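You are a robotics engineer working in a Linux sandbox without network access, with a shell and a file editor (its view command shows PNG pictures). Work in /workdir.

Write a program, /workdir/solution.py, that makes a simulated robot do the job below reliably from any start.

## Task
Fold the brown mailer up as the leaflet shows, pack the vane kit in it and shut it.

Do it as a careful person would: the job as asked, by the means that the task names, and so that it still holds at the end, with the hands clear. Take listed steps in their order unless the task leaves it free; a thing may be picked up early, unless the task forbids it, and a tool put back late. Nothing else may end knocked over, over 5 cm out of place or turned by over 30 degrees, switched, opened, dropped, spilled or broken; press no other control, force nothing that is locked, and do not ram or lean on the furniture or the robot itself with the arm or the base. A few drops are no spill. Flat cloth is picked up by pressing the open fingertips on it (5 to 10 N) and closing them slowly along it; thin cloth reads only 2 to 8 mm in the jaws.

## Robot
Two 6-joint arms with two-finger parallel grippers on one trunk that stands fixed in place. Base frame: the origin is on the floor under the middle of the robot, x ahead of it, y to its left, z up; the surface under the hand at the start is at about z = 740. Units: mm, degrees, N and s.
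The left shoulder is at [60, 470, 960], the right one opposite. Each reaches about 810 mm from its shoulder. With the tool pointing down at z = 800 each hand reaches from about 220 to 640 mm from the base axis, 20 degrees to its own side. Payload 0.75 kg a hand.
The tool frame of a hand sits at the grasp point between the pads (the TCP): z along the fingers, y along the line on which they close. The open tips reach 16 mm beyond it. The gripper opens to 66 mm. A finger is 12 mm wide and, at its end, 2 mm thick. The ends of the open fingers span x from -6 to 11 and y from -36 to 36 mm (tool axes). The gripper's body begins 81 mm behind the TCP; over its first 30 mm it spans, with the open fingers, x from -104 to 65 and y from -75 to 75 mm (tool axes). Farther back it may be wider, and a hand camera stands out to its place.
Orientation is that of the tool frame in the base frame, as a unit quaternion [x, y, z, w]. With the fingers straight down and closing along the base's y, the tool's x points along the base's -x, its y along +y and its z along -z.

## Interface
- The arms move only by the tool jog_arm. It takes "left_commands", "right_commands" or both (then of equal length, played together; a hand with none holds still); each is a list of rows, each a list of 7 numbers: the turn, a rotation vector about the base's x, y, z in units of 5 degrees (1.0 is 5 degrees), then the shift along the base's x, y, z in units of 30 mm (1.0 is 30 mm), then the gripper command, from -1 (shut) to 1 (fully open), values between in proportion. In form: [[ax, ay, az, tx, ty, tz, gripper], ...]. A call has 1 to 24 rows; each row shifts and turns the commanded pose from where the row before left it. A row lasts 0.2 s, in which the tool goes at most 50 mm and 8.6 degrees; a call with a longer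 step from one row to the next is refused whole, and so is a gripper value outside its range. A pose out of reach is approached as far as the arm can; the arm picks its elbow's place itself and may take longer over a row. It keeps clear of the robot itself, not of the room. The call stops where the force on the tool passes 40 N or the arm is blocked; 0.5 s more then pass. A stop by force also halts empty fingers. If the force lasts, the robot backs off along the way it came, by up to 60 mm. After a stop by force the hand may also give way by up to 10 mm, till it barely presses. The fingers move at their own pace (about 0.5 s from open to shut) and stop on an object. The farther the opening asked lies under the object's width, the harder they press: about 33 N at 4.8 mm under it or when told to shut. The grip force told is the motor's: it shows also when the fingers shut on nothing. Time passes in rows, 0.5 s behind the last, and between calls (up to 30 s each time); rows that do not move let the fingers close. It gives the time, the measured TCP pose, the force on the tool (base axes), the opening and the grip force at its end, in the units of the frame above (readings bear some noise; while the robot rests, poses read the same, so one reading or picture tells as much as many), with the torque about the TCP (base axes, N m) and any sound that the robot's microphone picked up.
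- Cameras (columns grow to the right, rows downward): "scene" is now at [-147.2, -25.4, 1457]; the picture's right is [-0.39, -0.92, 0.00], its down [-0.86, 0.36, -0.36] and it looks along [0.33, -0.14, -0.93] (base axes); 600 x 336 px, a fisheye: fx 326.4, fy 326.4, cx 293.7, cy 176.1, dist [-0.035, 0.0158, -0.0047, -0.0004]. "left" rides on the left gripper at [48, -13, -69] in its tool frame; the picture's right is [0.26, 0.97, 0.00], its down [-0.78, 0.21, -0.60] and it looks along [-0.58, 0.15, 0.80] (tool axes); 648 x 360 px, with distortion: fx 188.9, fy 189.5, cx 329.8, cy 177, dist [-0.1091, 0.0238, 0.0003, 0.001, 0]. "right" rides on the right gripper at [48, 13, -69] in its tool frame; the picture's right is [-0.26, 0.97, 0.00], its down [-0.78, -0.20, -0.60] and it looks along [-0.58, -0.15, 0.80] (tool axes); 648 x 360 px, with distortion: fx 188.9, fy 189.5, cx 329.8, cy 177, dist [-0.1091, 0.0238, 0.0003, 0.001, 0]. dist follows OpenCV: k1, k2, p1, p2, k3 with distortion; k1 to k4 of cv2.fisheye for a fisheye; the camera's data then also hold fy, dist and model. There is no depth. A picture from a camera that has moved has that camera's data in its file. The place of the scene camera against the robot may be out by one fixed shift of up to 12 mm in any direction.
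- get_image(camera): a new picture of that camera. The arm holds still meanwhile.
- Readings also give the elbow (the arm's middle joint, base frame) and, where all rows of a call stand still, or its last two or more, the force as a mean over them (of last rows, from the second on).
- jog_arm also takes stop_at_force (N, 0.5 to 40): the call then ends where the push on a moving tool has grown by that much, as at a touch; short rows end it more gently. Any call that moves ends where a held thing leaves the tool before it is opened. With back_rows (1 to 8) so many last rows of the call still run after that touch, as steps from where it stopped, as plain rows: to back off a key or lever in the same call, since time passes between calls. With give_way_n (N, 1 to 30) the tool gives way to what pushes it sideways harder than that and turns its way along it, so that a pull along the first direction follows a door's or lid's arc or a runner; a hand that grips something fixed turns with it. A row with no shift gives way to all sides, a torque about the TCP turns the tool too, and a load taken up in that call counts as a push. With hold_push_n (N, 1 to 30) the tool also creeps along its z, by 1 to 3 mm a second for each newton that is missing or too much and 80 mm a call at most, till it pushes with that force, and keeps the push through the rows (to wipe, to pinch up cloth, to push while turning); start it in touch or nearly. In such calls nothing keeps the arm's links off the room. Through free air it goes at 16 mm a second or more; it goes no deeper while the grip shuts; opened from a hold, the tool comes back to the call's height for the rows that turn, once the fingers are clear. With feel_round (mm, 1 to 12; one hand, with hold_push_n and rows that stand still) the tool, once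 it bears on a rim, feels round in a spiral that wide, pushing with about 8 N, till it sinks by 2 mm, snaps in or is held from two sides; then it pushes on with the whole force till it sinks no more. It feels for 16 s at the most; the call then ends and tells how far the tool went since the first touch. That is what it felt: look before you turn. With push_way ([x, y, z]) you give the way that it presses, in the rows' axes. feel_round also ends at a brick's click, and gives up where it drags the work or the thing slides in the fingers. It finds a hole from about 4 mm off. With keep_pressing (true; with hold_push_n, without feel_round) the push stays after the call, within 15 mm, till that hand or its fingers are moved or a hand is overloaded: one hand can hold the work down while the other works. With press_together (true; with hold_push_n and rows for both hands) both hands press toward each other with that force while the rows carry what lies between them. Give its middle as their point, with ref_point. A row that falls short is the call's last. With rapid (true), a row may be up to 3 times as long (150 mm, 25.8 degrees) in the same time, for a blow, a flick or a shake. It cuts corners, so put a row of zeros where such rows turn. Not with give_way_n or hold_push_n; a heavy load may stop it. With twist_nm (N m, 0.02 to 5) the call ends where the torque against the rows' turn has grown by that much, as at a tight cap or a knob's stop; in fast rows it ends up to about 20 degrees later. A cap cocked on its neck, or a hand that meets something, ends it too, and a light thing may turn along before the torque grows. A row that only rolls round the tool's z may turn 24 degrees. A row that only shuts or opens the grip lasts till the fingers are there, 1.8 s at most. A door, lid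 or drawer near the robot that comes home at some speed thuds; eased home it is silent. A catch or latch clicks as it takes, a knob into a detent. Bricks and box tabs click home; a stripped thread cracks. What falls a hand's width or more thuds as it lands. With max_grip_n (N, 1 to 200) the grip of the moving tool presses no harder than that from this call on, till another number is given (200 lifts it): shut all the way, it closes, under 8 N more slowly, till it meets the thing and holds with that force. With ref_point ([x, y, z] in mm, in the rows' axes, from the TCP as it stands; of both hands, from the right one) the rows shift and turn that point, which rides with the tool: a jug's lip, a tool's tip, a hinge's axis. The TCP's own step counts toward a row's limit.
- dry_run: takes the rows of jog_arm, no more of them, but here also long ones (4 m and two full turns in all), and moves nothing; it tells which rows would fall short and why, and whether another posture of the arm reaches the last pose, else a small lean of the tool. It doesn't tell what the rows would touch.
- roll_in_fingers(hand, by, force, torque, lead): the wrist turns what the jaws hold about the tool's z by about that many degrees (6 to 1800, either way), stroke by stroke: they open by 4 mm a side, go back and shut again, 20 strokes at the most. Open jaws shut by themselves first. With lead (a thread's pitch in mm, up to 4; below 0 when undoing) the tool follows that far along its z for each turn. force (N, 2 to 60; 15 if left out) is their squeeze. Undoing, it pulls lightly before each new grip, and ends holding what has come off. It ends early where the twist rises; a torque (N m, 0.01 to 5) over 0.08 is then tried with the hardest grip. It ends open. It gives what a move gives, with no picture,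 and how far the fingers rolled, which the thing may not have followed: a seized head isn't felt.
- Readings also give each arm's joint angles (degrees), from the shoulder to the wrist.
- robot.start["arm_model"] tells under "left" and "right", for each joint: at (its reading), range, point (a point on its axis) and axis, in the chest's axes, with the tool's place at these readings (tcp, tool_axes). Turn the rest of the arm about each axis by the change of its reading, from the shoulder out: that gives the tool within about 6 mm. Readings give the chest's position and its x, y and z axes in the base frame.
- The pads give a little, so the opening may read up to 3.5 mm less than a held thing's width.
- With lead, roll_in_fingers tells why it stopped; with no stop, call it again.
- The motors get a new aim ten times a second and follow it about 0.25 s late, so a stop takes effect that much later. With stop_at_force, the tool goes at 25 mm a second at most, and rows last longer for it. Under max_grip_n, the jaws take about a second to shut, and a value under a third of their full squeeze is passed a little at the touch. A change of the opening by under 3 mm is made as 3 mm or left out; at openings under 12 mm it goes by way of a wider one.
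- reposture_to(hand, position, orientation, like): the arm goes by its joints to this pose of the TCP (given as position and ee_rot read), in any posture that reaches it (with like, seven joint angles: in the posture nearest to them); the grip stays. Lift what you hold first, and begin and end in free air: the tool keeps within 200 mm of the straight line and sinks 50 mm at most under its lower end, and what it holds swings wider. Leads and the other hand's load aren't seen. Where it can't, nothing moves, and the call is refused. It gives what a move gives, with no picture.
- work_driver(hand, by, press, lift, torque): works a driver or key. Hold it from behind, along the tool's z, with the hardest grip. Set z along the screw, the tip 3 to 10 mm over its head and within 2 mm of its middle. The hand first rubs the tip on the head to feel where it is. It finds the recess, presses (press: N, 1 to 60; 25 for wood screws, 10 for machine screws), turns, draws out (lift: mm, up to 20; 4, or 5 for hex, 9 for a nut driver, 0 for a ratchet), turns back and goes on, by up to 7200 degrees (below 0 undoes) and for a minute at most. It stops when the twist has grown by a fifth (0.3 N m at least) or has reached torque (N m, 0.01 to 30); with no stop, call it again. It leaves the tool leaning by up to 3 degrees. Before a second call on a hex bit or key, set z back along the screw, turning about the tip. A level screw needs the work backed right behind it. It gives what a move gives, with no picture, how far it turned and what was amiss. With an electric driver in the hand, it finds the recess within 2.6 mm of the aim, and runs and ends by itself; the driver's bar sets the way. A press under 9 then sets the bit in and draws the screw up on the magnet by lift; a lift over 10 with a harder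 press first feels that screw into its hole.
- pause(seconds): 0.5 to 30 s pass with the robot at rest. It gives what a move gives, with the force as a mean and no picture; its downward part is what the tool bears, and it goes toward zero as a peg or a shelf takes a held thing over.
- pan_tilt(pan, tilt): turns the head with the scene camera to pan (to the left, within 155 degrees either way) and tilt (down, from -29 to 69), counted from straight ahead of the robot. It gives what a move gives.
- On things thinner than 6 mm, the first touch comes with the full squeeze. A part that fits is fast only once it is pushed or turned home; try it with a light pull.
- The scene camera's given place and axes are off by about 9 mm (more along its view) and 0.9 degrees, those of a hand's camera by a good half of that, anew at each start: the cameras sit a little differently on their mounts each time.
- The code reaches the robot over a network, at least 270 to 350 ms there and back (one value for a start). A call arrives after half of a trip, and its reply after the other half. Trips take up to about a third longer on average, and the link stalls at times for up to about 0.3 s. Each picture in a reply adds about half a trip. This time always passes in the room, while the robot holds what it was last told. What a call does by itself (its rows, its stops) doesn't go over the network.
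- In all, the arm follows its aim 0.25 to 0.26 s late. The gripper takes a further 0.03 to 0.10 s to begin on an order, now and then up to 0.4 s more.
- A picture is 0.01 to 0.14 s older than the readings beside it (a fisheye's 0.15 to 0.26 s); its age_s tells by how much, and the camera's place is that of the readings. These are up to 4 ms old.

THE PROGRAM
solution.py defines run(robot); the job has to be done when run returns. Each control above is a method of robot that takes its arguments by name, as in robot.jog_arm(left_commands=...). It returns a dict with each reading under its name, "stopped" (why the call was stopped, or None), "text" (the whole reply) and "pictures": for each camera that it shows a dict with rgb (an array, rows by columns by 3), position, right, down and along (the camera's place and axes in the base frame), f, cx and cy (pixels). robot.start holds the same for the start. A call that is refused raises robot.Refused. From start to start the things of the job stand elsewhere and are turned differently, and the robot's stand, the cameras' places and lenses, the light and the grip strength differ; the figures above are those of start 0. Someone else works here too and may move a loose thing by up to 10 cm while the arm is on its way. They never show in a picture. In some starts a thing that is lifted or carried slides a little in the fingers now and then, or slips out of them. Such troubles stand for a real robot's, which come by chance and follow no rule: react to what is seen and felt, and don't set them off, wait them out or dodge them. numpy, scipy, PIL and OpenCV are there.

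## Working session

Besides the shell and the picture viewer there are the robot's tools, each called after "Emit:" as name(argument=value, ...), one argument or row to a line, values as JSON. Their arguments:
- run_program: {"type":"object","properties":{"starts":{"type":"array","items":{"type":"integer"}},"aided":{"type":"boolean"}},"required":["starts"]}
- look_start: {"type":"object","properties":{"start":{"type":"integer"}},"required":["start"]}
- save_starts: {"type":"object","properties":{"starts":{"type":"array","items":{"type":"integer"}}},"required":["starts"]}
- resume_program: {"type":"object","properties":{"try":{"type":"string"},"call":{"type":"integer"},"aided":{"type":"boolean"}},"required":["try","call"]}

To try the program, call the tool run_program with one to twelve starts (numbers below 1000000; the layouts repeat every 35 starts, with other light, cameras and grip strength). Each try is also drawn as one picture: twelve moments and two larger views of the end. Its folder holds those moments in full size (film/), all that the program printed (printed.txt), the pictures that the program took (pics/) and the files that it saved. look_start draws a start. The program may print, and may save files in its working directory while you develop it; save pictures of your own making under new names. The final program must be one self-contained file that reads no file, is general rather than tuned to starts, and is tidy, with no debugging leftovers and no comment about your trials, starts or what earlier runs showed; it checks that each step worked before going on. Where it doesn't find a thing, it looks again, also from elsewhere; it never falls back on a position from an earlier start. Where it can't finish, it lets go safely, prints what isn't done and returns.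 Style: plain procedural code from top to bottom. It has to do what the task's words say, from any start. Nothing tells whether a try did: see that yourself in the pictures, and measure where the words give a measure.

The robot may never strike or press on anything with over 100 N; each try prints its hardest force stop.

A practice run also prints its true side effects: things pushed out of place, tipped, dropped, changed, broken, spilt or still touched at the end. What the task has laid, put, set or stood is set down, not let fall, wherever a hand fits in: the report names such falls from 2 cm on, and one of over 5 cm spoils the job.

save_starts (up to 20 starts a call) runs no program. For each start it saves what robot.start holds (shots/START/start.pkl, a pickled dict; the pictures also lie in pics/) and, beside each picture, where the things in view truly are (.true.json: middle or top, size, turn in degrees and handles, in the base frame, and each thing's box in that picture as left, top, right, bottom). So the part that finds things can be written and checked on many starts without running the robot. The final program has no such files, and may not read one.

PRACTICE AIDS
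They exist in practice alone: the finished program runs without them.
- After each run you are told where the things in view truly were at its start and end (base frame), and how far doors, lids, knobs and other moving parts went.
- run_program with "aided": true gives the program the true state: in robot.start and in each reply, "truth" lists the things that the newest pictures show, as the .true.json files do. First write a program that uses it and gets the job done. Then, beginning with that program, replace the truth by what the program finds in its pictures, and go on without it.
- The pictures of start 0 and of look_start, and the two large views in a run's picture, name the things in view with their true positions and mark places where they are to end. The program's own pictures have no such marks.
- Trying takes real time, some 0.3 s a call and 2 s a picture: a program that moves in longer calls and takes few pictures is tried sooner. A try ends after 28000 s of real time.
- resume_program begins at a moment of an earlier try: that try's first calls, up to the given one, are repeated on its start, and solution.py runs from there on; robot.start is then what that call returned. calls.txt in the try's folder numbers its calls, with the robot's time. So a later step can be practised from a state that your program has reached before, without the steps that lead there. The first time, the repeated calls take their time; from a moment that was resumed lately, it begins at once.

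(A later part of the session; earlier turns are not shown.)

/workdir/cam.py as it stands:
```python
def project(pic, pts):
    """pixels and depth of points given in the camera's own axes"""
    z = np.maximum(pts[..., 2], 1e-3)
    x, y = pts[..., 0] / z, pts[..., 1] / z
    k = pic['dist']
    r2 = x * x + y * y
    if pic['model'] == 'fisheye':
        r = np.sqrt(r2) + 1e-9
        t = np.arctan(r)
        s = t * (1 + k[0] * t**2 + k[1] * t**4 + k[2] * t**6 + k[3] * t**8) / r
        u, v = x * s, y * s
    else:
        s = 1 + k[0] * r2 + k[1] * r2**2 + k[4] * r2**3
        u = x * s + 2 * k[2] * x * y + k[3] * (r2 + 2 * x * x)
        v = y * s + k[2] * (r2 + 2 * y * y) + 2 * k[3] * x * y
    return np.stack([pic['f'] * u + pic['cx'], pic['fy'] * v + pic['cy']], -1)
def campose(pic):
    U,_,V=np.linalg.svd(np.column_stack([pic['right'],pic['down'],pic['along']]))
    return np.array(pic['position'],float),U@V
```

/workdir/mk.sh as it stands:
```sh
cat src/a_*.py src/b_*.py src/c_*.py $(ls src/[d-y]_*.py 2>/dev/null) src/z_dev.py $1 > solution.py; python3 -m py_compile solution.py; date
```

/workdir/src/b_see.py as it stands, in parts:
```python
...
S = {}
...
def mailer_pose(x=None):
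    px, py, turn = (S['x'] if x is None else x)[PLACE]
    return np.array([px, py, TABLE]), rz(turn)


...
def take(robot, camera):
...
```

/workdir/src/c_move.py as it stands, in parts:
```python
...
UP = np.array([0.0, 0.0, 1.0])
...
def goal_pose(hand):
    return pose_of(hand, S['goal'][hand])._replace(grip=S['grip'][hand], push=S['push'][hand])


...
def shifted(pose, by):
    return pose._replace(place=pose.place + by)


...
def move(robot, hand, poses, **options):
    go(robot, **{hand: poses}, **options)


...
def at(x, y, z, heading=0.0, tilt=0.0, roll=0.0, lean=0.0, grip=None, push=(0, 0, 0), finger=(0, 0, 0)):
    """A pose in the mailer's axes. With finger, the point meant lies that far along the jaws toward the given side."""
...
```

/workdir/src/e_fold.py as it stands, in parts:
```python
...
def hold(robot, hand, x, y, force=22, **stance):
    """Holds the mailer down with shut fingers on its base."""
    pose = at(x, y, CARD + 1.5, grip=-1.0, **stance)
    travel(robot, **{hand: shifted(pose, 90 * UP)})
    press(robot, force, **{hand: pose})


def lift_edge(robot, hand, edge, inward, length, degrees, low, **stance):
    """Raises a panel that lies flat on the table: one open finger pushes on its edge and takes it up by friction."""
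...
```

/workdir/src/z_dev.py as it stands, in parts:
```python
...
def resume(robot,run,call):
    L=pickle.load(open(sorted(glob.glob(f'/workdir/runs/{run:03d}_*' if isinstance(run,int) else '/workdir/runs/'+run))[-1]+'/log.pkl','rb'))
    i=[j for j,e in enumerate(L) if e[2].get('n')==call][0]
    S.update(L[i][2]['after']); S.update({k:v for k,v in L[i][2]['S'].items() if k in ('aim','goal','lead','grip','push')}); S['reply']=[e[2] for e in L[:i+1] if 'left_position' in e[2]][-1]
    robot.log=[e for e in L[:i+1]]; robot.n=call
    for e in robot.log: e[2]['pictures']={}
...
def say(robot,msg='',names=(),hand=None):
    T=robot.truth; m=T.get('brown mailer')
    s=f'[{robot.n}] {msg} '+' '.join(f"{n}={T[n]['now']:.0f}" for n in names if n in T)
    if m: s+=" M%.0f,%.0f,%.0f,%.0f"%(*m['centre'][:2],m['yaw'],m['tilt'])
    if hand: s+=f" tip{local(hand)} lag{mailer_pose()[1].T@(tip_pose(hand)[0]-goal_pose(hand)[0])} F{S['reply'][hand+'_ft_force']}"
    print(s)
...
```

```bash
cd /workdir && cat src/b_see.py
```

```text
# ---------------------------------------------------------------- what is known
# One vector holds every estimate, with one covariance: each arm's joint errors, the scene camera's error,
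# the mailer's place and turn, its crease angles, and the passing error of the camera in use.

JOINTS = {'left': slice(0, 6), 'right': slice(6, 12)}
HEAD, PLACE, ANGLES, JITTER = slice(12, 18), slice(18, 21), slice(21, 37), slice(37, 43)
CAMERA_AXES = np.array([[0.2558, -0.7764, -0.576], [0.9667, 0.2058, 0.1519], [0.0006, -0.5957, 0.8032]])

S = {}


def start_state(robot):
    spread = np.r_[[0.7, 1.0, 1.0, 2.5, 2.5, 2.5] * 2, [6, 6, 9, 0.7, 0.7, 0.7], [20, 20, 5], [0.05] * 16, [1] * 6]
    S.update(x=np.zeros(43), P=np.diag(spread**2), kit=None, reply=robot.start, white={}, mount={}, aim={}, goal={}, lead={},
             push={}, grip={}, friction={}, sag={})
    for hand in HANDS:
        flip = np.diag([1, SIDE[hand], 1])
        S['mount'][hand] = (flip @ [47.5, -13.0, -69.6], flip @ CAMERA_AXES @ np.diag([SIDE[hand], 1, 1]))
        S['grip'][hand] = 1.0
        S['friction'][hand] = np.array([0.35, 0.9, 0.55, 0.9, 0.6, 0.8])
        S['sag'][hand] = np.array([0.0, 0.1, 0.3, 0.0, 0.0, 0.0])
        rest_where_it_is(hand)


def reading(hand):
    reply = S['reply']
    return np.array(reply[hand + '_position'], float), Rotation.from_quat(reply[hand + '_ee_rot']).as_matrix()


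def joints(hand):
    return inverse(hand, *reading(hand), np.delete(S['reply'][hand + '_joint angles'], 2))


def mailer_pose(x=None):
    px, py, turn = (S['x'] if x is None else x)[PLACE]
    return np.array([px, py, TABLE]), rz(turn)


def angle(name):
    return S['x'][ANGLES][CREASES.index(name)]


def forget(index, spread):
    """Cuts estimates loose from the others and gives them a new spread."""
    for i, s in zip(index, np.broadcast_to(spread, len(index))):
        S['P'][i, :] = S['P'][:, i] = 0
        S['P'][i, i] = s * s


def expect(name, value, spread):
    i = ANGLES.start + CREASES.index(name)
    S['x'][i] = value
    forget([i], spread)


def may_have_moved(mm, degrees):
    S['P'][PLACE, PLACE] += np.diag([mm * mm, mm * mm, degrees * degrees])


# ---------------------------------------------------------------- cameras

def project(pic, pts):
    """Pixels of points that are given in the camera's own axes."""
    z = np.maximum(pts[..., 2], 1.0)
    x, y = pts[..., 0] / z, pts[..., 1] / z
    k, r2 = pic['dist'], x * x + y * y
    if pic['model'] == 'fisheye':
        r = np.sqrt(r2) + 1e-9
        t = np.arctan(r)
        s = t * (1 + k[0] * t**2 + k[1] * t**4 + k[2] * t**6 + k[3] * t**8) / r
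        u, v = x * s, y * s
    else:
        near = np.minimum(r2, 6.0)
        s = 1 + k[0] * near + k[1] * near**2
        u = x * s + 2 * k[2] * x * y + k[3] * (r2 + 2 * x * x)
        v = y * s + k[2] * (r2 + 2 * y * y) + 2 * k[3] * x * y
    return np.stack([pic['f'] * u + pic['cx'], pic['fy'] * v + pic['cy']], -1)


def take(robot, camera):
    pic = dict(robot.get_image(camera=camera)['pictures'][camera], name=camera)
    if camera in HANDS:
        pic['joints'] = joints(camera)
    rgb = cv2.GaussianBlur(pic['rgb'].astype(np.float32), (0, 0), 0.7)
    red, blue, light = rgb[..., 0], rgb[..., 2], rgb.max(2)
    plain = (light > 0.7 * np.percentile(light, 90)) & (np.abs(red - blue) < 0.25 * light)
    if camera not in S['white']:
        S['white'][camera] = np.median(rgb[plain], 0)
    rgb = rgb / S['white'][camera]
    pic.update(light=rgb.max(2), brown=rgb[..., 0] - rgb[..., 2], blue=rgb[..., 2] - rgb[..., :2].max(2))
    return pic


def camera_pose(pic, x=None):
    x = S['x'] if x is None else x
    if pic['name'] == 'scene':
        R = np.column_stack([pic['right'], pic['down'], pic['along']]) @ rotmat(x[HEAD][3:])
        p = pic['position'] + R @ x[HEAD][:3]
    else:
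        hand = pic['name']
        p, R = forward(hand, pic['joints'] + x[JOINTS[hand]])
        p, R = p + R @ S['mount'][hand][0], R @ S['mount'][hand][1]
    return p + x[JITTER][:3], rotmat(x[JITTER][3:]) @ R


def pixels(pic, points, x=None):
    p, R = camera_pose(pic, x)
    return project(pic, (points - p) @ R)


def sample(image, uv, outside=0.0):
    return map_coordinates(image, [uv[..., 1], uv[..., 0]], order=1, cval=outside)


def finger_edges():
    """Points on the outline of the open fingertips in the tool's axes, each with the way its edge runs."""
    points, runs = [], []
    for s in (-1, 1):
        a, b = np.array([-1.8, 33 * s, 16]), np.array([8.4, 33.15 * s, 16])
        from_a, from_b = np.array([-0.32, 0.08 * s, -1]), np.array([0.2, 0.43 * s, -1])
        for t in np.arange(2, 26, 1.5):
            points += [a + from_a * t, b + from_b * t]
            runs += [-from_a * s, from_b * s]
        for t in np.arange(0.2, 0.81, 0.075):
            points.append(a + (b - a) * t)
            runs.append(unit(b - a) * s)
    return np.array(points), np.array(runs)


def find_mount(pic):
    """Finds where the camera sits on the hand from the open fingertips in its picture."""
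    hand = pic['name']
    place, axes = S['mount'][hand]
    points, runs = finger_edges()

    def seen(shift):
        return project(pic, (points - place - shift[..., None, :]) @ axes)

    run = project(pic, (points + 0.1 * runs - place) @ axes) - seen(np.zeros(3))
    out = np.c_[run[:, 1], -run[:, 0]] / np.linalg.norm(run, axis=1)[:, None]
    dark = np.minimum(pic['light'], 0.6)
    best = np.zeros(3)
    for step, count, gap, blur in ((1.5, 10, 2.5, 1.5), (0.5, 4, 1.2, 0.7), (0.15, 4, 0.8, 0.4)):
        span = np.arange(-count, count + 1) * step
        shifts = best + np.stack(np.meshgrid(span, span, span), -1).reshape(-1, 3)
        uv, image = seen(shifts), cv2.GaussianBlur(dark if step > 0.2 else pic['light'], (0, 0), blur)
        score = (sample(image, uv + gap * out) - sample(image, uv - gap * out)).mean(1)
        best = shifts[score.argmax()]
    uv = seen(best)
    contrast = sample(dark, uv + 2.5 * out) - sample(dark, uv - 2.5 * out)
    if np.mean(contrast > 0.1) < 0.75:
        return False
    S['mount'][hand] = (place + best, axes)
    return True


# ---------------------------------------------------------------- following the mailer in pictures

def folded(x, panel, flat):
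    """Base-frame places of points of the flat blank."""
    frames = panel_frames(x[ANGLES]).values()
    R, t = np.array([f[0] for f in frames]), np.array([f[1] for f in frames])
    origin, axes = mailer_pose(x)
    return (np.einsum('nij,nj->ni', R[panel], flat) + t[panel]) @ axes.T + origin


def silhouette(pic, x):
    """The mailer's expected outline: the rim points on it, their pixels, the outward directions, and its mask."""
    faces = [np.c_[RIM_PLACE, np.full(len(RIM_PLACE), z)] for z in (0.0, CARD)]
    under, over = [pixels(pic, folded(x, RIM_PANEL, f), x) for f in faces]
    along = pixels(pic, folded(x, RIM_PANEL, faces[1] + np.c_[-RIM_OUT[:, 1], RIM_OUT[:, 0], 0 * RIM_PANEL]), x) - over
    stretch = np.linalg.norm(along, axis=1) + 1e-9
    out = np.c_[along[:, 1], -along[:, 0]] / stretch[:, None]
    mask = np.zeros(pic['light'].shape, np.uint8)
    for k in range(len(PANELS)):
        rims = [np.round(np.clip(uv[RIM_PANEL == k], -3000, 3000) * 8).astype(np.int32) for uv in (under, over)]
        for rim in rims + [(rims[0] + rims[1]) // 2]:
            cv2.fillPoly(mask, [rim], 1, shift=3)
    mask = mask.astype(np.float32)
    found = []
    for way in (out, -out):
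        upper = ((over - under) * way).sum(1) > 0
        uv = np.where(upper[:, None], over, under)
        free = sum(sample(mask, uv + d * way, 1.0) for d in (2.0, 3.5, 5.0)) < 0.3
        keep = np.flatnonzero(free & (sample(mask, uv - 2 * way) > 0.7) & RIM_PLAIN & (stretch > 0.12))
        found.append((RIM_PANEL[keep], np.where(upper[:, None], faces[1], faces[0])[keep], uv[keep], way[keep]))
    return [np.concatenate(part) for part in zip(*found)] + [mask]


def card_edges(pic, uv, out, reach):
    """How far along each outward direction the card gives way to the table, and whether such an edge was found."""
    steps = np.arange(-np.ceil(reach.max()) - 3, np.ceil(reach.max()) + 3.1, 0.5)
    line = uv[:, None] + steps[:, None] * out[:, None]
    brown, light = sample(pic['brown'], line), sample(pic['light'], line)
    fall = brown[:, 4:-8] - brown[:, 8:-4]
    inside, outside = brown[:, :-12], brown[:, 12:]
    good = (inside > 0.22 * light[:, :-12]) & (inside > 0.09) & (outside < 0.17 * light[:, 12:]) & (light[:, 12:] > 0.45)
    steps = steps[6:-6]
    score = fall * good * (np.abs(steps) <= reach[:, None]) * (1 - 0.4 * (steps / reach[:, None])**2)
    rows, best = np.arange(len(uv))[:, None], score.argmax(1)[:, None]
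    around = np.clip(best + np.arange(-3, 4), 0, len(steps) - 1)
    weight = np.maximum(fall[rows, around] - 0.4 * fall[rows, best], 0) + 1e-9
    return (weight * steps[around]).sum(1) / weight.sum(1), score.max(1) > 0.03


def track(pic, rounds=9):
    """Brings the estimates into line with the mailer's outline in a picture. Gives the share of it that fits."""
    S['x'][JITTER] = 0
    forget(range(JITTER.start, JITTER.stop), [0.8] * 3 + [0.2] * 3)
    prior, x = S['x'], S['x'].copy()
    known = np.linalg.inv(S['P'])
    P = S['P']
    active = np.r_[HEAD if pic['name'] == 'scene' else JOINTS[pic['name']], PLACE, ANGLES, JITTER]
    for i in range(rounds):
        panel, flat, uv, out, _ = silhouette(pic, x)
        if len(uv) < 10:
            return 0.0
        J = np.zeros((len(uv), len(x)))
        for j in active:
            nudged = x.copy()
            nudged[j] += 0.02
            J[:, j] = ((pixels(pic, folded(nudged, panel, flat), nudged) - uv) * out).sum(1) / 0.02
        doubt = np.sqrt(np.einsum('ni,ij,nj->n', J, S['P'], J)) * 0.62**i
        miss, found = card_edges(pic, uv, out, np.clip(2.5 + 2.5 * doubt, 2.5, 40))
        step = np.zeros(len(x))
        for _ in range(4):
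            weight = found / (1 + ((miss - J @ step) / (0.7 + doubt))**2) / (1.5 + doubt)**2
            P = np.linalg.inv(known + J.T @ (weight[:, None] * J))
            step = P @ (J.T @ (weight * miss) + known @ (prior - x))
        x = x + step
    visible = (sample(pic['light'], uv + 3 * out) > 0.45) & (sample(pic['light'], uv - 3 * out) > 0.3)
    fits = found & (np.abs(miss) < 1.5)
    share = (fits & visible).sum() / (visible.sum() + 10.0)
    if share > 0.4:
        S.update(x=x, P=P)
    return share


def from_above(pic, height, xs, ys):
    """Pixels of a level grid, for looking at the picture as a map."""
    X, Y = np.meshgrid(xs, ys, indexing='ij')
    return pixels(pic, np.stack([X, Y, np.full_like(X, height)], -1))


def find_mailer(pic):
    """Searches the whole table for the mailer's shape as it is folded now. Gives the share of it that is seen."""
    cell = 5.0
    xs, ys = np.arange(-200, 1000, cell), np.arange(-700, 800, cell)
    uv = from_above(pic, TABLE, xs, ys)
    brown, light = sample(pic['brown'], uv), sample(pic['light'], uv)
    vote = (np.where(brown > 0.22 * light, 1, -1) * (light > 0.4)).astype(np.float32)
    eye, x = camera_pose(pic)[0], S['x'].copy()
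    best = (-1.0,)
    for turn in np.arange(-180, 180, 3.0):
        x[PLACE.stop - 1] = turn
        rim = folded(x, RIM_PANEL, np.c_[RIM_PLACE, np.zeros(len(RIM_PLACE))]) - eye
        cast = (eye + rim * (TABLE - eye[2]) / rim[:, 2:])[:, :2] - x[PLACE][:2]
        shape = np.zeros((121, 121), np.uint8)
        for k in range(len(PANELS)):
            cv2.fillPoly(shape, [np.round((cast[RIM_PANEL == k, ::-1] / cell + 60) * 8).astype(np.int32)], 1, shift=3)
        template = 2.0 * shape - cv2.dilate(shape, np.ones((7, 7)))
        score = cv2.matchTemplate(vote, template.astype(np.float32), cv2.TM_CCORR) / np.abs(template).sum()
        i, j = np.unravel_index(score.argmax(), score.shape)
        best = max(best, (score[i, j], xs[i + 60], ys[j + 60], turn))
    if best[0] > 0.35:
        S['x'][PLACE] = best[1:]
        forget(range(PLACE.start, PLACE.stop), [15, 15, 3])
    return best[0]


KIT = np.array([86.0, 48.0, 26.0])


def find_kit(pic, floor=TABLE):
    """Place and turn of the blue box with the white label, or None."""
    blue = ((pic['blue'] > 0.1) & (pic['blue'] > 0.2 * pic['light'])).astype(np.uint8)
    count, labels = cv2.connectedComponents(cv2.dilate(blue, np.ones((5, 5))))
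    xs, ys = np.arange(50, 750, 8.0), np.arange(-550, 550, 8.0)
    grid = from_above(pic, floor + KIT[2] / 2, xs, ys)
    corners = np.array([[x, y, z] for x in (-0.5, 0.5) for y in (-0.5, 0.5) for z in (0, 1)]) * KIT
    ways = np.array([rz(a)[:2, 0] for a in range(0, 360, 12)]).T
    best = (0.04, None)
    for k in range(1, count):
        blob = np.argwhere((labels == k) & (blue > 0))[:, ::-1]
        if len(blob) < 50:
            continue
        inside = cv2.fillConvexPoly(np.zeros_like(blue), cv2.convexHull(blob.astype(np.int32)), 1)
        gap = np.linalg.norm(grid - blob.mean(0), axis=2)
        if not 0.15 < blue[inside > 0].mean() < 0.85 or gap.min() > 12:
            continue
        i, j = np.unravel_index(gap.argmin(), gap.shape)
        extent = (blob @ ways).max(0)

        def miss(kit):
            short = (pixels(pic, corners @ rz(kit[2]).T + [kit[0], kit[1], floor]) @ ways).max(0) - extent
            return short - 0.75 * short.mean()

        for turn in (0, 60, 120):
            fit = least_squares(miss, [xs[i], ys[j], turn], loss='soft_l1')
            error = np.sqrt(np.mean(fit.fun**2) / inside.sum())
            if error < best[0]:
                best = (error, fit.x)
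    return best[1]
```

```bash
cd /workdir && cat src/d_prep.py src/e_fold.py src/z_dev.py e8.py e7.py
```

```text
# ---------------------------------------------------------------- looking, pressing, sliding

WORK_PLACE = np.array([320.0, 0.0, -90.0])
KIT_PLACE = np.array([470.0, -330.0])


def home(hand):
    return Pose(np.array([330.0, 310.0 * SIDE[hand], TABLE + 230]), axes(-30 * SIDE[hand]), 1.0)


def travel(robot, **poses):
    go(robot, **{h: swing(h, p) for h, p in poses.items()}, step=40)


def go_home(robot, *hands):
    """Lifts the hands straight up out of the work, then takes them aside."""
    hands = hands or HANDS
    rise = {h: goal_pose(h)._replace(push=np.zeros(3)) for h in hands}
    go(robot, **{h: [p, shifted(p, UP * np.clip(TABLE + 130 - p.place[2], 0, 110))] for h, p in rise.items()}, step=30)
    travel(robot, **{h: home(h) for h in hands})


def survey(robot):
    """Finds the mailer with the head's camera, wherever it has got to."""
    for pan, tilt in ((0, 50), (20, 55), (-20, 55), (0, 50)):
        if S.get('head') != (pan, tilt):
            S['reply'], S['head'] = robot.pan_tilt(pan=pan, tilt=tilt), (pan, tilt)
        pic = take(robot, 'scene')
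        may_have_moved(8, 3)
        if track(pic) > 0.65 or (find_mailer(pic) > 0.35 and track(pic) > 0.55):
            return pic
    raise Trouble('the mailer is not to be seen')


def calibrate(robot):
    """Looks at the mailer from several postures, which tells each arm's errors."""
    for x, y, z, heading, tilt, roll in ((370, 170, 190, 50, 0, 0), (280, 150, 120, 60, 10, -50), (400, 160, 100, 90, 30, 80)):
        travel(robot, **{h: Pose(np.array([x, y * s, TABLE + z]), axes(-heading * s, tilt, roll * s), 1.0) for h, s in SIDE.items()})
        for hand in HANDS:
            pic = take(robot, hand)
            if hand not in S.setdefault('mounted', set()) and find_mount(pic):
                S['mounted'].add(hand)
            track(pic)


def press(robot, force, **poses):
    """Lowers hands from just above these poses until they bear on what is there with this force."""
    go(robot, **{h: [shifted(p, 10 * UP)] for h, p in poses.items()})
    free = {h: S['reply'][h + '_ft_force'][2] for h in poses}
    go(robot, **{h: [p, p._replace(push=-0.4 * force * UP)] for h, p in poses.items()}, step=5)
    for _ in range(3):
        short = {h: force - S['reply'][h + '_ft_force'][2] for h in poses}
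        if max(np.abs(list(short.values()))) < 4:
            return
        go(robot, **{h: [p._replace(push=S['push'][h] - 0.7 * short[h] * UP)] for h, p in poses.items()}, step=5)


def fingertip(hand, place):
    """Shut fingers on a place, leaning toward their shoulder as far as the reach needs."""
    way = place - shoulder(hand)
    tilt = np.clip((np.hypot(*way[:2]) - 480) / 4.5, 5, 45)
    return Pose(place, axes(np.degrees(np.arctan2(way[1], way[0])), tilt), -1.0)


def slide(robot, **ways):
    """Presses fingertips on the first places of their ways and draws what lies under them along."""
    ways = {h: [fingertip(h, p) for p in way] for h, way in ways.items()}
    press(robot, 15, **{h: way[0] for h, way in ways.items()})
    go(robot, **{h: [p._replace(push=S['push'][h] + 4 * unit(p.place - before.place)) for before, p in zip(way, way[1:])]
                 for h, way in ways.items()}, step=12)
    ends = {h: way[-1]._replace(place=tip_pose(h).place) for h, way in ways.items()}
    go(robot, **{h: [p, shifted(p, 30 * UP)] for h, p in ends.items()}, step=12)


def look_for_kit(robot):
    """Finds the kit on the table, with the head's camera or else with a hand's."""
    views = [None, ('right', 330, -150), ('right', 480, -200), ('right', 300, -330), ('left', 380, 130)]
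    for view in views:
        if view:
            hand, x, y = view
            travel(robot, **{hand: Pose(np.array([x, y, TABLE + 240.0]), axes(-60 * SIDE[hand]), 1.0)})
        kit = find_kit(take(robot, view[0] if view else 'scene'))
        if kit is not None:
            return kit
    raise Trouble('the vane kit is not to be seen')


def clear_table(robot):
    """Slides the kit aside, out of the way of the blank and the hands."""
    for _ in range(5):
        kit = look_for_kit(robot)
        if np.linalg.norm(kit[:2] - KIT_PLACE) < 40:
            return
        above = fingertip('right', np.r_[kit[:2], TABLE + 90])
        travel(robot, right=above._replace(grip=1.0))
        near = find_kit(take(robot, 'right'))
        if near is not None and np.linalg.norm(near[:2] - kit[:2]) < 45:
            move(robot, 'right', [fingertip('right', np.r_[near[:2], TABLE + 60])])
            way = np.linspace(near[:2], KIT_PLACE, 6)
            slide(robot, right=[np.r_[p, TABLE + KIT[2] + 2] for p in way])
        go_home(robot, 'right')
    raise Trouble('the vane kit could not be moved aside')


def stroke(start, end):
    """The ways of one or two fingertips that take the blank from one place and turn to another, or None."""
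    spots = [(s * x, y) for s in (-1, 1) for x, y in ((172, 0), (115, 0), (55, -78), (45, 155), (55, 78), (0, 0))]
    ways = [np.array([np.r_[p[:2], TABLE + CARD + 1] + rz(p[2]) @ [*spot, 0] for p in np.linspace(start, end, 7)])
            for spot in spots]
    far = {h: [np.hypot(*(w - shoulder(h))[:, :2].T).max() if w[:, 0].min() > 255 else 1e3 for w in ways] for h in HANDS}
    if abs(end[2] - start[2]) < 0.1:
        hand = min(HANDS, key=lambda h: far[h][-1])
        return {hand: ways[-1 if far[hand][-1] < 560 else np.argmin(far[hand])]}
    pairs = [((a - b)[:, 1].min(), i, j) for i, a in enumerate(ways) for j, b in enumerate(ways)
             if far['left'][i] < 600 and far['right'][j] < 600]
    apart, i, j = max(pairs, default=(0, 0, 0))
    return {'left': ways[i], 'right': ways[j]} if apart > 150 else None


def square_up(robot):
    """Slides and turns the blank to where both hands reach all its panels."""
    for _ in range(10):
        survey(robot)
        start = S['x'][PLACE].copy()
        off = np.r_[WORK_PLACE[:2] - start[:2], wrap(WORK_PLACE[2] - start[2])]
        say(robot, f'off {off}')
        if np.hypot(*off[:2]) < 10 and abs(off[2]) < 4:
            return
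        turn = np.clip(off[2], -50, 50) if abs(off[2]) > 2.5 and np.hypot(*off[:2]) < 130 else 0
        end = start + [*off[:2], turn]
        ways = stroke(start, end) or stroke(start, start + [*off[:2], 0])
        travel(robot, **{h: fingertip(h, way[0] + 60 * UP) for h, way in ways.items()})
        slide(robot, **ways)
        S['x'][PLACE] = end if len(ways) == 2 else start + [*off[:2], 0]
        may_have_moved(10, 4)
        go_home(robot, *ways)
    raise Trouble('the blank could not be brought square')


# ---------------------------------------------------------------- folding

def on_panel(name, flat, z=0.0, **angles):
    """Where a point of the flat blank is in the mailer's axes, with some creases at other angles than they are."""
    values = S['x'][ANGLES].copy()
    for crease, value in angles.items():
        values[CREASES.index(crease)] = value
    R, t = panel_frames(values)[name]
    return R @ [*flat, z] + t


def hold(robot, hand, x, y, force=22, **stance):
    """Holds the mailer down with shut fingers on its base."""
    pose = at(x, y, CARD + 1.5, grip=-1.0, **stance)
    travel(robot, **{hand: shifted(pose, 90 * UP)})
    press(robot, force, **{hand: pose})


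def lift_edge(robot, hand, edge, inward, length, degrees, low, **stance):
    """Raises a panel that lies flat on the table: one open finger pushes on its edge and takes it up by friction."""
    inward = np.array([*inward, 0.0])

    def finger(turn, radius, push=0.0, down=0.0):
        along = np.sin(np.radians(turn)) * UP - np.cos(np.radians(turn)) * inward
        return at(*([*edge, low] + length * inward + radius * along), grip=1.0, push=-push * along - down * UP,
                  finger=-OPENING / 2 * inward, **stance)

    travel(robot, **{hand: shifted(finger(0, length + 6), 70 * UP)})
    may_have_moved(3, 1)
    track(take(robot, hand))
    move(robot, hand, [shifted(finger(0, length + 6), 10 * UP)])
    settle(robot, hand)
    say(robot, 'ready', hand=hand)
    holder = goal_pose(OTHER[hand])
    braced = holder._replace(push=holder.push - 0.5 * finger(0, length, 11).push)
    go(robot, step=4, **{hand: [finger(0, length + 6), finger(0, length + 6, 0, 4), finger(0, length, 0, 4), finger(0, length, 11, 3)],
                         OTHER[hand]: [holder] * 3 + [braced]})
    say(robot, 'pushed', hand=hand)
    move(robot, hand, [finger(turn, length, 11) for turn in np.arange(0, degrees + 1, 5.0)], step=5)
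    say(robot, 'lifted', S['watch'], hand=hand)
    go(robot, step=8, **{hand: [finger(degrees, length + 14)], OTHER[hand]: [holder]})
    say(robot, 'let go', S['watch'])



import pickle, copy, glob
class Log:
    def __init__(s,robot):
        s.r=robot; s.start=robot.start; s.Refused=robot.Refused; s.log=[('start',{},s.strip(robot.start))]; s.tag=''; s.n=0; s.truth={}; s.note(robot.start)
    def note(s,r):
        if 'truth' in r: s.truth={t['name'].replace('brown mailer ','').replace('wall top','top').replace(' wall','').replace('lid wing','wing').replace(' flap',''):t for t in r['truth']}
    def strip(s,r):
        d={k:v for k,v in r.items() if k!='pictures'}
        d['pictures']={c:{k:(v if k!='rgb' else cv2.imencode('.png',v[:,:,::-1])[1]) for k,v in p.items()} for c,p in r.get('pictures',{}).items()}
        return d
    def __getattr__(s,n):
        def f(**k):
            st=copy.deepcopy({a:b for a,b in S.items() if a!='reply'})
            if s.log: s.log[-1][2]['after']=st
            r=getattr(s.r,n)(**k); d=s.strip(r); d['tag']=s.tag; s.n+=1; d['n']=s.n; d['S']=st; s.log.append((n,k,d)); s.note(r); return r
        return f
    def save(s):
        s.log[-1][2]['after']=copy.deepcopy({a:b for a,b in S.items() if a!='reply'})
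        pickle.dump(s.log,open('log.pkl','wb'))
np.set_printoptions(precision=1,suppress=True,linewidth=170)
def resume(robot,run,call):
    L=pickle.load(open(sorted(glob.glob(f'/workdir/runs/{run:03d}_*' if isinstance(run,int) else '/workdir/runs/'+run))[-1]+'/log.pkl','rb'))
    i=[j for j,e in enumerate(L) if e[2].get('n')==call][0]
    S.update(L[i][2]['after']); S.update({k:v for k,v in L[i][2]['S'].items() if k in ('aim','goal','lead','grip','push')}); S['reply']=[e[2] for e in L[:i+1] if 'left_position' in e[2]][-1]
    robot.log=[e for e in L[:i+1]]; robot.n=call
    for e in robot.log: e[2]['pictures']={}
def local(hand):
    o,R=mailer_pose(); return R.T@(tip_pose(hand)[0]-o)
def say(robot,msg='',names=(),hand=None):
    T=robot.truth; m=T.get('brown mailer')
    s=f'[{robot.n}] {msg} '+' '.join(f"{n}={T[n]['now']:.0f}" for n in names if n in T)
    if m: s+=" M%.0f,%.0f,%.0f,%.0f"%(*m['centre'][:2],m['yaw'],m['tilt'])
    if hand: s+=f" tip{local(hand)} lag{mailer_pose()[1].T@(tip_pose(hand)[0]-goal_pose(hand)[0])} F{S['reply'][hand+'_ft_force']}"
    print(s)
def run(robot):
    robot=Log(robot)
    try: main(robot)
    except Trouble as e: print('TROUBLE',e)
    finally: robot.save()
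def main(robot):
    resume(robot,15,59); S['watch']=['front']
    hold(robot,'left',-5,5,heading=0,tilt=30,roll=90); say(robot,'hold',hand='left')
    st=dict(heading=180,tilt=35,lean=-6)
    lift_edge(robot,'right',(28,-105.4),(0,1),53,45,3,**st)
    def f(y,z): return at(28,y,z+3,grip=1,finger=(0,-33,0),**st)
    way=[f(-113,40),f(-113,8),f(-100,8)]+[f(-49-50*np.cos(a),53*np.sin(a)-13) for a in np.radians([35,50,65])]
    def face(a): p=on_panel('front',(28,-52.5-40),front=a); return f(p[1],p[2])
    move(robot,'right',way+[face(90)],step=10); say(robot,'90',['front'],'right')
    move(robot,'right',[face(111)],step=5); say(robot,'111',['front'],'right')
    move(robot,'right',[face(65)],step=10); say(robot,'back',['front'],'right')
    S['reply']=robot.pause(seconds=15); say(robot,'15s',['front'])
    expect('front',88,6); print(track(take(robot,'right')),angle('front'))
    move(robot,'right',[shifted(face(65),80*UP)]); go_home(robot,'right')
    S['watch']=['back','right back ear','lid']
    st=dict(heading=180,tilt=35,lean=6)
    lift_edge(robot,'right',(96,102.8),(0,-1),50.3,60,3,**st)
    take(robot,'right'); take(robot,'scene')
def main(robot):
    start_state(robot); S['x'][PLACE]=WORK_PLACE
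    go_home(robot); survey(robot); say(robot,f"found {S['x'][PLACE]}")
    calibrate(robot); say(robot,f"cal {S['x'][PLACE]}"); go_home(robot)
    clear_table(robot); say(robot,'kit '+str(robot.truth.get('vane kit',{}).get('centre')))
    square_up(robot)
    calibrate(robot); go_home(robot); survey(robot); say(robot,f"cal {S['x'][PLACE]} {S['x'][:12]} t={S['reply']['time_s']}")
```

```bash
cd /workdir && cat clear.py d1.py lg.py
```

```text
for f in ('a_kin','b_see','c_move'): exec(open(f'/workdir/src/{f}.py').read())
from scipy.spatial import cKDTree
import pickle
np.set_printoptions(precision=0,suppress=True,linewidth=170)
def boot():
    class R: start=pickle.load(open('/workdir/shots/9/start.pkl','rb'))
    start_state(R); S['x'][PLACE]=[320,0,-90]
def loft(a,b,step=4.):
    # a,b: (x0,x1,y0,y1,z)
    a,b=np.array(a,float),np.array(b,float); P=[]
    n=int(abs(a[4]-b[4])/step)+2
    for i,t in enumerate(np.linspace(0,1,n)):
        x0,x1,y0,y1,z=a+(b-a)*t
        X,Y=np.meshgrid(np.linspace(x0,x1,int(abs(x1-x0)/step)+2),np.linspace(y0,y1,int(abs(y1-y0)/step)+2))
        m=np.ones(X.shape,bool)
        if 0<i<n-1: m[1:-1,1:-1]=False
        P.append(np.c_[X[m],Y[m],np.full(m.sum(),z)])
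    return np.concatenate(P)
def box(x0,x1,y0,y1,z0,z1,step=6): return loft((x0,x1,y0,y1,z0),(x0,x1,y0,y1,z1),step)
BODY={'rail':box(-35,35,-75,75,-81,-115),'motor':box(-30,30,-35,35,-115,-215),'cam':box(35,66,-28,28,-66,-105),'d405':box(-104,-35,-23,23,-95,-150)}
_c={}
def parts(w):
    w=round(w)
    if w not in _c:
        h=w/2; f=np.r_[loft((-1.8,8.4,h,h+2,16),(-23,21,h+4,h+28,-48),3),loft((-23,21,h+4,h+28,-48),(-30,30,h,h+30,-81))]
        f=np.r_[f,f*[1,-1,1]]
        _c[w]=dict(tip=f[f[:,2]>-5],finger=f[f[:,2]<=-5],**BODY)
    return _c[w]
def cloud(pose,grip):
    w=33*(1+grip); return {k:(v-TIP)@pose.axes.T+pose.place for k,v in parts(w).items()}
def mailer_cloud(ang,step=3.):
    a=np.zeros(16)
    for k,v in ang.items():
        for i,c in enumerate(CREASES):
            if c==k or c.endswith(' '+k) and k not in('front','back'): a[i]=v
    fr=panel_frames(a); o,M=mailer_pose(); out={}
    for n,(_,_,_,ol) in PANELS.items():
        if n not in _c:
            ol=np.array(ol,np.float32); lo,hi=ol.min(0),ol.max(0)
            G=np.stack(np.meshgrid(np.linspace(lo[0],hi[0],int((hi[0]-lo[0])/step)+2),np.linspace(lo[1],hi[1],int((hi[1]-lo[1])/step)+2)),-1).reshape(-1,2)
            _c[n]=np.array([[*g,1.35] for g in G if cv2.pointPolygonTest(ol,(float(g[0]),float(g[1])),True)>-0.5])
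        R,t=fr[n]; out[n]=(_c[n]@R.T+t)@M.T+o
    return out
def gaps(A,B,lim=10):
    r=[]
    for n,b in B.items():
        T=cKDTree(b)
        for k,a in A.items():
            d=T.query(a,distance_upper_bound=lim)[0].min()
            if d<lim: r.append((round(d),k,n))
    return sorted(r)
def chest(v): return (v[:,0]-np.clip(175-(v[:,2]-810)*0.3,150,175)).min()
def okq(hand,pose):
    q=joints_for(hand,pose); p,_=forward(hand,q)
    return not(np.linalg.norm(p+pose.axes@TIP-pose.place)>1 or q[1]>64 or q[2]<20 or abs(q[3])>160 or abs(q[5])>160 or q[4]<12 or q[4]>120)
def search(hand,cands,grip,angs,others=(),top=6,skip=()):
    T=cKDTree(np.concatenate([v for a in angs for n,v in mailer_cloud(a).items() if n not in skip and v[:,2].max()>748]+[v for o in others for v in cloud(*o).values()]))
    r=[]
    for c in cands:
        pose=at(*c)
        if not okq(hand,pose): continue
        C=cloud(pose,grip); v=np.concatenate([x[::3] for k,x in C.items() if k!='tip'])
        r.append((round(min(T.query(np.r_[v,C['tip'][::3]],distance_upper_bound=30)[0].min(),chest(v)-5,v[:,2].min()-735,30)),c))
    r.sort(key=lambda t:-t[0])
    for d,c in r[:top]: print(d,c,joints_for(hand,at(*c)))
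def check(tag,hand,pose,grip,angs=(),other=None,lim=8):
    q=joints_for(hand,pose); C=cloud(pose,grip); s=''
    p,_=forward(hand,q)
    if np.linalg.norm(p+pose.axes@TIP-pose.place)>1 or q[1]>68 or q[2]<8 or abs(q[3])>165 or abs(q[5])>165 or q[4]<12 or q[4]>120: s+=' JOINTS!'
    for k,v in C.items():
        if k!='tip' and v[:,2].min()<745: s+=f' {k}-table {v[:,2].min()-740:.0f}'
        if chest(v)<8: s+=f' {k}-chest{chest(v):.0f}'
    for a in ([angs] if isinstance(angs,dict) else angs):
        s+=' '+' '.join(f'{k}/{n}:{d}' for d,k,n in gaps({k:v for k,v in C.items() if k!='tip'},mailer_cloud(a),lim)[:4])
    if other: s+=' | '+' '.join(f'{k}/{n}:{d}' for d,k,n in gaps(C,cloud(*other),20)[:3])
    print(tag,q,s)
def draw(items,ang,out=None):
    o,M=mailer_pose(); views=[]
    for ax in ((0,1,2,1),(0,2,1,-1),(1,2,0,1)):
        im=np.full((400,500,3),255,np.uint8); P=[];Cc=[]
        for v in mailer_cloud(ang).values(): P.append(v);Cc+=[(190,140,80)]*len(v)
        for i,(pose,grip) in enumerate(items):
            for k,v in cloud(pose,grip).items(): P.append(v);Cc+=[[(40,40,40),(40,40,160)][i%2] if k not in('cam','d405') else (0,150,0)]*len(v)
        P=(np.concatenate(P)-o)@M
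        for j in np.argsort(P[:,ax[2]]*ax[3]):
            u,v=int(250+P[j,ax[0]]),int((250 if ax[1]==1 else 350)-P[j,ax[1]])
            if 0<=u<499 and 0<=v<399: im[v:v+2,u:u+2]=Cc[j]
        views.append(im)
    return np.hstack(views)
boot()
from clear import *
import itertools as I
print('hold for back')
search('left',I.product((-55,-70),(-38,-30),(4,),(0,10,20),(38,44,48),(90,-90,0,45,-45),(0,-10,10)),-1,[{'back':a} for a in (90,100,113)],top=6)
st=dict(heading=180,tilt=40,lean=6)
L=[(at(96,52.5+56*np.cos(a),3+56*np.sin(a),finger=(0,33,0),**st),1) for a in np.radians([0,25,50])]
print('hold for lift')
search('left',I.product((70,55),(-25,-10,10),(4,),(0,15),(30,40),(90,-90,0),(0,)),-1,[{'back':50}],L,top=4)
for (p,g),a in zip(L,(0,25,50)): check('lift','right',p,g,{'back':a})
st=dict(heading=180,tilt=45)
for x,y,z,a in ((145,160,25,28),(100,160,25,28),(100,125,75,55),(100,62,95,88),(84,56,42,88),(84,38,42,112)):
    check('hook','right',at(x,y,z,finger=(0,33,0),**st),1,{'back':a})
import pickle,glob,cv2,numpy as np
from kin import *
np.set_printoptions(precision=2,suppress=True,linewidth=170)
def load(d=None):
    if d is None: d=sorted(glob.glob('runs/*/log.pkl'))[-1][:-8]
    elif isinstance(d,int): d=glob.glob(f'runs/{d:03d}_*')[0]
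    L=pickle.load(open(d+'/log.pkl','rb'))
    for n,k,r in L:
        for c,p in r['pictures'].items(): p['rgb']=cv2.imdecode(p['rgb'],1)[:,:,::-1].copy()
    return L
def pics(L,cam=None,tag=None):
    return [(i,c,r['pictures'][c],r) for i,(n,k,r) in enumerate(L) for c in r['pictures'] if i and (cam is None or c==cam) and (tag is None or r.get('tag')==tag)]
def sheet(ims,cols=3,out='v/m.png',labels=None,scale=1):
    h=max(i.shape[0] for i in ims); w=max(i.shape[1] for i in ims); rows=(len(ims)+cols-1)//cols
    M=np.zeros((rows*h,cols*w,3),np.uint8)
    for k,i in enumerate(ims):
        i=np.ascontiguousarray(i).copy()
        if labels: cv2.putText(i,str(labels[k]),(3,14),0,0.5,(255,0,0),1,cv2.LINE_AA)
        M[(k//cols)*h:(k//cols)*h+i.shape[0],(k%cols)*w:(k%cols)*w+i.shape[1]]=i
    if scale!=1: M=cv2.resize(M,None,fx=scale,fy=scale,interpolation=cv2.INTER_CUBIC if scale>1 else cv2.INTER_AREA)
    cv2.imwrite(out,M[:,:,::-1])
def meas(r,h): return np.array(r[h+'_position'],float),Ro.from_quat(r[h+'_ee_rot']).as_matrix()
exec(open('cam.py').read())
def rect(pic,cp,cR,z=2.7,res=0.5,x0=-215,x1=215,y0=-120,y1=265):
    X,Y=np.meshgrid(np.arange(x0,x1,res),np.arange(y1,y0,-res))
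    P=np.stack([X,Y,np.full_like(X,z)],-1)
    uv=project(pic,(P-cp)@cR).astype(np.float32)
    return cv2.remap(pic['rgb'],uv[...,0],uv[...,1],cv2.INTER_CUBIC)
```

View /workdir/start0/pics/000_scene.png

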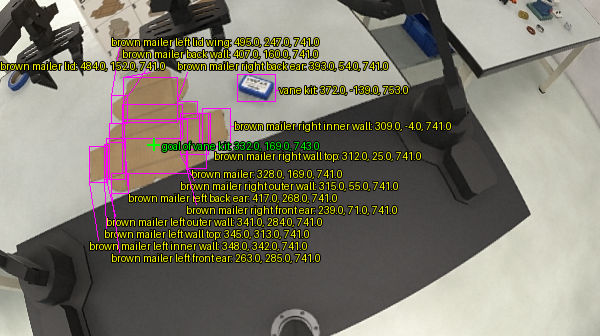

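```bash
cd /workdir && ls runs runs/017* runs/017*/* | head -80; cat e9.py; ls v | head -50; cat start0/pics/000_scene.true.json 2>/dev/null | head -c 3000; ls start0/pics; nproc
```

```text
runs/017_start9/calls.txt
runs/017_start9/film.png
runs/017_start9/log.pkl
runs/017_start9/printed.txt
runs/017_start9/solution.py

runs:
002_start1
004_start25
005_start10
006_start9
007_start9
008_start9
009_start9
010_start9
011_start9
012_start9
013_start9
014_start9
015_start17
015_start9
016_start9
017_start9

runs/017_start9:
calls.txt
film
film.png
log.pkl
pics
printed.txt
solution.py

runs/017_start9/film:
00_97s.png
01_97s.png
02_98s.png
03_98s.png
04_98s.png
05_98s.png
06_103s.png
07_103s.png
08_103s.png
09_103s.png
10_109s.png
11_109s.png

runs/017_start9/pics:
076_scene.json
076_scene.png
import re
def scan(robot,hand,x0,y,z,R,tag):
    p0,R0=S['aim'][hand]
    def row(a,b): return [*(rotvec(b[1]@a[1].T)/5).tolist(),*((b[0]-a[0])/30).tolist(),1.0]
    P=[(p0,R0),(np.array([x0,y,900.]),R)]+[(np.array([x,y,z+740.])-R@TIP,R) for x in x0-8*np.arange(22)]
    r=robot.dry_run(**{hand+'_commands':[row(a,b) for a,b in zip(P,P[1:])]})
    t=r['text']; m=re.search(r'rows? (\d+)',t)
    return t,(x0-8*(int(m.group(1))-2) if m else None)
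def main(robot):
    resume(robot,15,59); out=[]
    for (h,t,r,l) in [(90,0,0,0),(90,20,0,0),(90,35,0,0),(90,50,0,0),(90,35,0,-6),(90,35,90,0),(90,35,-90,0),(90,35,180,0),(0,0,0,0),(60,30,0,0),(60,30,90,0),(60,30,-90,0),(120,35,0,0)]:
        for z in (3,45):
            t_,x=scan(robot,'right',340,-28,z,axes(h,t,r,l),'')
            if not out: print(t_[:700])
            why=re.search(r'\(row \d+: ([^;]*)',t_)
            out.append(((h,t,r,l),z,x,why and why.group(1)[:25]))
    for o in out: print(o)
flat.png
m.png
m2.png
poses5.pkl
000_left.json
000_left.png
000_right.json
000_right.png
000_scene.json
000_scene.png
2
```

```bash
cd /workdir && cat > e10.py <<'EOF'
def main(robot):
    resume(robot,"015_start9",59); W=S['watch']=['back','right back ear','lid','right wing']
    hold(robot,'left',55,-15,heading=0,tilt=30); say(robot,'hold',hand='left')
    lift_edge(robot,'right',(96,102.8),(0,-1),50.3,50,3,heading=180,tilt=40,lean=6)
    st=dict(heading=180,tilt=45)
    def f(x,y,z): return at(x,y,z,grip=1,finger=(0,33,0),**st)
    move(robot,'right',[shifted(goal_pose('right'),mailer_pose()[1]@[60,0,20]),f(160,160,25)])
    take(robot,'scene')
    move(robot,'right',[f(100,160,25)],step=12); say(robot,'under',W,'right')
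    move(robot,'right',[f(100,125,75)],step=10); say(robot,'55',W,'right')
    h=goal_pose('left')._replace(push=np.zeros(3))
    move(robot,'left',[h,shifted(h,40*UP)])
    hold(robot,'left',-60,-38,heading=0,tilt=48,roll=90,lean=10); say(robot,'hold',W,hand='left')
    move(robot,'right',[f(100,95,90),f(100,62,95)],step=10); say(robot,'88',W,'right')
    move(robot,'right',[f(84,56,42)],step=10); say(robot,'88',W,'right')
    take(robot,'scene')
    move(robot,'right',[f(84,46,42)],step=5); say(robot,'100',W,'right')
    move(robot,'right',[f(84,37,42)],step=5); say(robot,'112',W,'right')
    take(robot,'scene'); take(robot,'right')
    move(robot,'right',[f(84,75,42)],step=5); say(robot,'back',W,'right')
    S['reply']=robot.pause(seconds=10); say(robot,'10s',W)
    take(robot,'scene')
EOF
sh mk.sh e10.py
```

```text
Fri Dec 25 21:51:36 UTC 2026
```

Emit:
resume_program(
  try="015_start9",
  call=59,
  aided=true,
)

```text
start 9: the program ran to its end; ended at 162 s after 30 calls; force stops 0; side effects: vk box is still touched; vk box front is still touched; picture: runs/018_start9/film.png
truly, at the start (base frame, mm): brown mailer middle [349.0, 27.0, 741.0], turned -67.0 degrees; vane kit middle [481.0, -197.0, 753.0], turned -141.0 degrees; brown mailer inside top [352.0, 29.0, 743.0], turned -67.0 degrees; brown mailer right front ear middle [319.0, -102.0, 741.0], turned to -0.0 degrees (shut 90.0, open 0.0); brown mailer left outer wall middle [304.0, 133.0, 741.0], turned to -0.0 degrees (shut 90.0, open 0.0); brown mailer left wall top middle [292.0, 160.0, 741.0], turned to 0.0 degrees (shut 90.0, open 0.0); brown mailer left back ear middle [378.0, 156.0, 741.0], turned to 0.0 degrees (shut 90.0, open 0.0); brown mailer left inner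 wall middle [281.0, 187.0, 741.0], turned to 0.0 degrees (shut 90.0, open 0.0); brown mailer right wall top middle [405.0, -106.0, 741.0], turned to 0.0 degrees (shut 90.0, open 0.0); brown mailer right inner wall middle [416.0, -133.0, 741.0], turned to 0.0 degrees (shut 90.0, open 0.0); brown mailer right outer wall middle [393.0, -79.0, 741.0], turned to -0.0 degrees (shut 90.0, open 0.0); brown mailer left front ear middle [235.0, 96.0, 741.0], turned to -0.0 degrees (shut 90.0, open 0.0); brown mailer back wall middle [422.0, 58.0, 741.0], turned to -0.0 degrees (shut 90.0, open 0.0); brown mailer front wall middle [276.0, -4.0, 741.0], turned to 0.0 degrees (shut 90.0, open 0.0); brown mailer left lid wing middle [456.0, 177.0, 741.0], turned to 0.0 degrees (shut 90.0, open 0.0); brown mailer right back ear middle [462.0, -42.0, 741.0], turned to 0.0 degrees (shut 90.0, open 0.0)
truly, at the end (base frame, mm): brown mailer middle [321.0, -12.0, 742.0], turned -92.0 degrees; vane kit middle [479.0, -334.0, 753.0], turned -155.0 degrees; brown mailer inside top [325.0, -12.0, 743.0], turned -92.0 degrees; brown mailer left front ear middle [248.0, 99.0, 742.0], turned to 0.3 degrees (shut 90.0, open 0.0); brown mailer right back ear middle [394.0, -123.0, 742.0], turned to 0.1 degrees (shut 90.0, open 0.0); brown mailer left outer wall middle [325.0, 103.0, 742.0], turned to 0.2 degrees (shut 90.0, open 0.0); brown mailer front wall middle [242.0, -9.0, 742.0], turned to 0.6 degrees (shut 90.0, open 0.0); brown mailer right outer wall middle [316.0, -127.0, 742.0], turned to 0.6 degrees (shut 90.0, open 0.0); brown mailer left wall top middle [327.0, 133.0, 742.0], turned to -0.1 degrees (shut 90.0, open 0.0); brown mailer right wall top middle [315.0, -157.0,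 742.0], turned to -0.1 degrees (shut 90.0, open 0.0); brown mailer back wall middle [400.0, -15.0, 742.0], turned to -0.0 degrees (shut 90.0, open 0.0); brown mailer right inner wall middle [314.0, -186.0, 742.0], turned to 0.0 degrees (shut 90.0, open 0.0); brown mailer left inner wall middle [328.0, 162.0, 742.0], turned to 0.0 degrees (shut 90.0, open 0.0); brown mailer right lid wing middle [474.0, -114.0, 742.0], turned to 0.3 degrees (shut 90.0, open 0.0); brown mailer left back ear middle [403.0, 93.0, 742.0], turned to 0.3 degrees (shut 90.0, open 0.0); brown mailer right front ear middle [239.0, -116.0, 742.0], turned to 0.1 degrees (shut 90.0, open 0.0)
truly, parts that move: brown mailer right front ear turns from 90 (shut) to 0 (open) degrees: -0 at the start, -0 to 0.1 on the way, 0.1 at the end; brown mailer left outer wall turns from 90 (shut) to 0 (open) degrees: -0 at the start, -0 to 0.3 on the way, 0.2 at the end; brown mailer left wall top turns from 90 (shut) to 0 (open) degrees: 0 at the start, -0.1 to 0 on the way, -0.1 at the end; brown mailer left back ear turns from 90 (shut) to 0 (open) degrees: 0 at the start, 0 to 0.3 on the way, 0.3 at the end; brown mailer left inner wall turns from 90 (shut) to 0 (open) degrees: 0 at the start, 0 to 0.1 on the way, 0 at the end; brown mailer right wall top turns from 90 (shut) to 0 (open) degrees: 0 at the start, -0.1 to 0 on the way, -0.1 at the end; brown mailer right inner wall turns from 90 (shut) to 0 (open) degrees: 0 at the start, 0 to 0.1 on the way, 0 at the end; brown mailer right outer wall turns from 90 (shut) to 0 (open) degrees: -0 at the start, -0 to 1 on the way, 0.6 at the end
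[62] hold  M320,-9,-86,0 tip[ 58.4 -18.1   9.3] lag[ 3.4 -3.1  5.1] F[-4.4, 7.5, 20.4]
[67] ready  M321,-9,-86,0 tip[95.5 75.2 14.6] lag[-0.5 -0.8 -1.9] F[3.9, 1.1, -1.8]
[68] pushed  M322,-11,-86,0 tip[97.6 69.5  7.8] lag[ 1.6 -0.5  1.4] F[13.4, 1.0, 3.7]
[69] lifted back=-0 right back ear=0 lid=0 right wing=0 M321,-14,-92,0 tip[100.7  29.5  21.5] lag[  4.7 -22.5 -23.5] F[2.7, 2.0, -3.2]
[70] let go back=-0 right back ear=0 lid=0 right wing=0 M322,-14,-92,0
[73] under back=-0 right back ear=0 lid=0 right wing=0 M322,-15,-92,0 tip[101.2 124.6  20.8] lag[ 1.2 -2.4 -4.2] F[-3.6, -2.7, 1.8]
[74] 55 back=-0 right back ear=0 lid=0 right wing=0 M322,-15,-92,0 tip[104.3  88.4  66.7] lag[ 4.3 -3.6 -8.3] F[3.3, 3.0, -2.6]
[79] hold back=-0 right back ear=0 lid=0 right wing=0 M320,-11,-92,0 tip[-48.5 -42.9  16.3] lag[11.5 -4.9 12.1] F[-2.5, 4.4, 22.1]
[80] 88 back=-0 right back ear=0 right wing=0 M320,-11,-92,0 tip[101.   27.7  91.5] lag[ 1.  -1.3 -3.5] F[4.0, 2.6, -3.3]
[81] 88 back=-0 right back ear=0 right wing=0 M320,-11,-92,0 tip[86.2 23.1 41. ] lag[ 2.2  0.1 -1. ] F[-2.2, -2.1, 1.5]
[83] 100 back=-0 right back ear=0 right wing=0 M320,-11,-92,0 tip[87.6 10.6 38.8] lag[ 3.6 -2.4 -3.2] F[3.8, 2.6, -2.5]
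[84] 112 back=-0 right back ear=0 right wing=0 M321,-11,-92,0 tip[87.9  2.2 38.1] lag[ 3.9 -1.8 -3.9] F[3.5, 2.4, -2.7]
[87] back back=-0 right back ear=0 right wing=0 M321,-12,-92,0 tip[85.4 33.3 41.7] lag[ 1.4 -8.7 -0.3] F[-3.3, -0.9, 1.4]
[88] 10s back=-0 right back ear=0 right wing=0 M321,-12,-92,0
```

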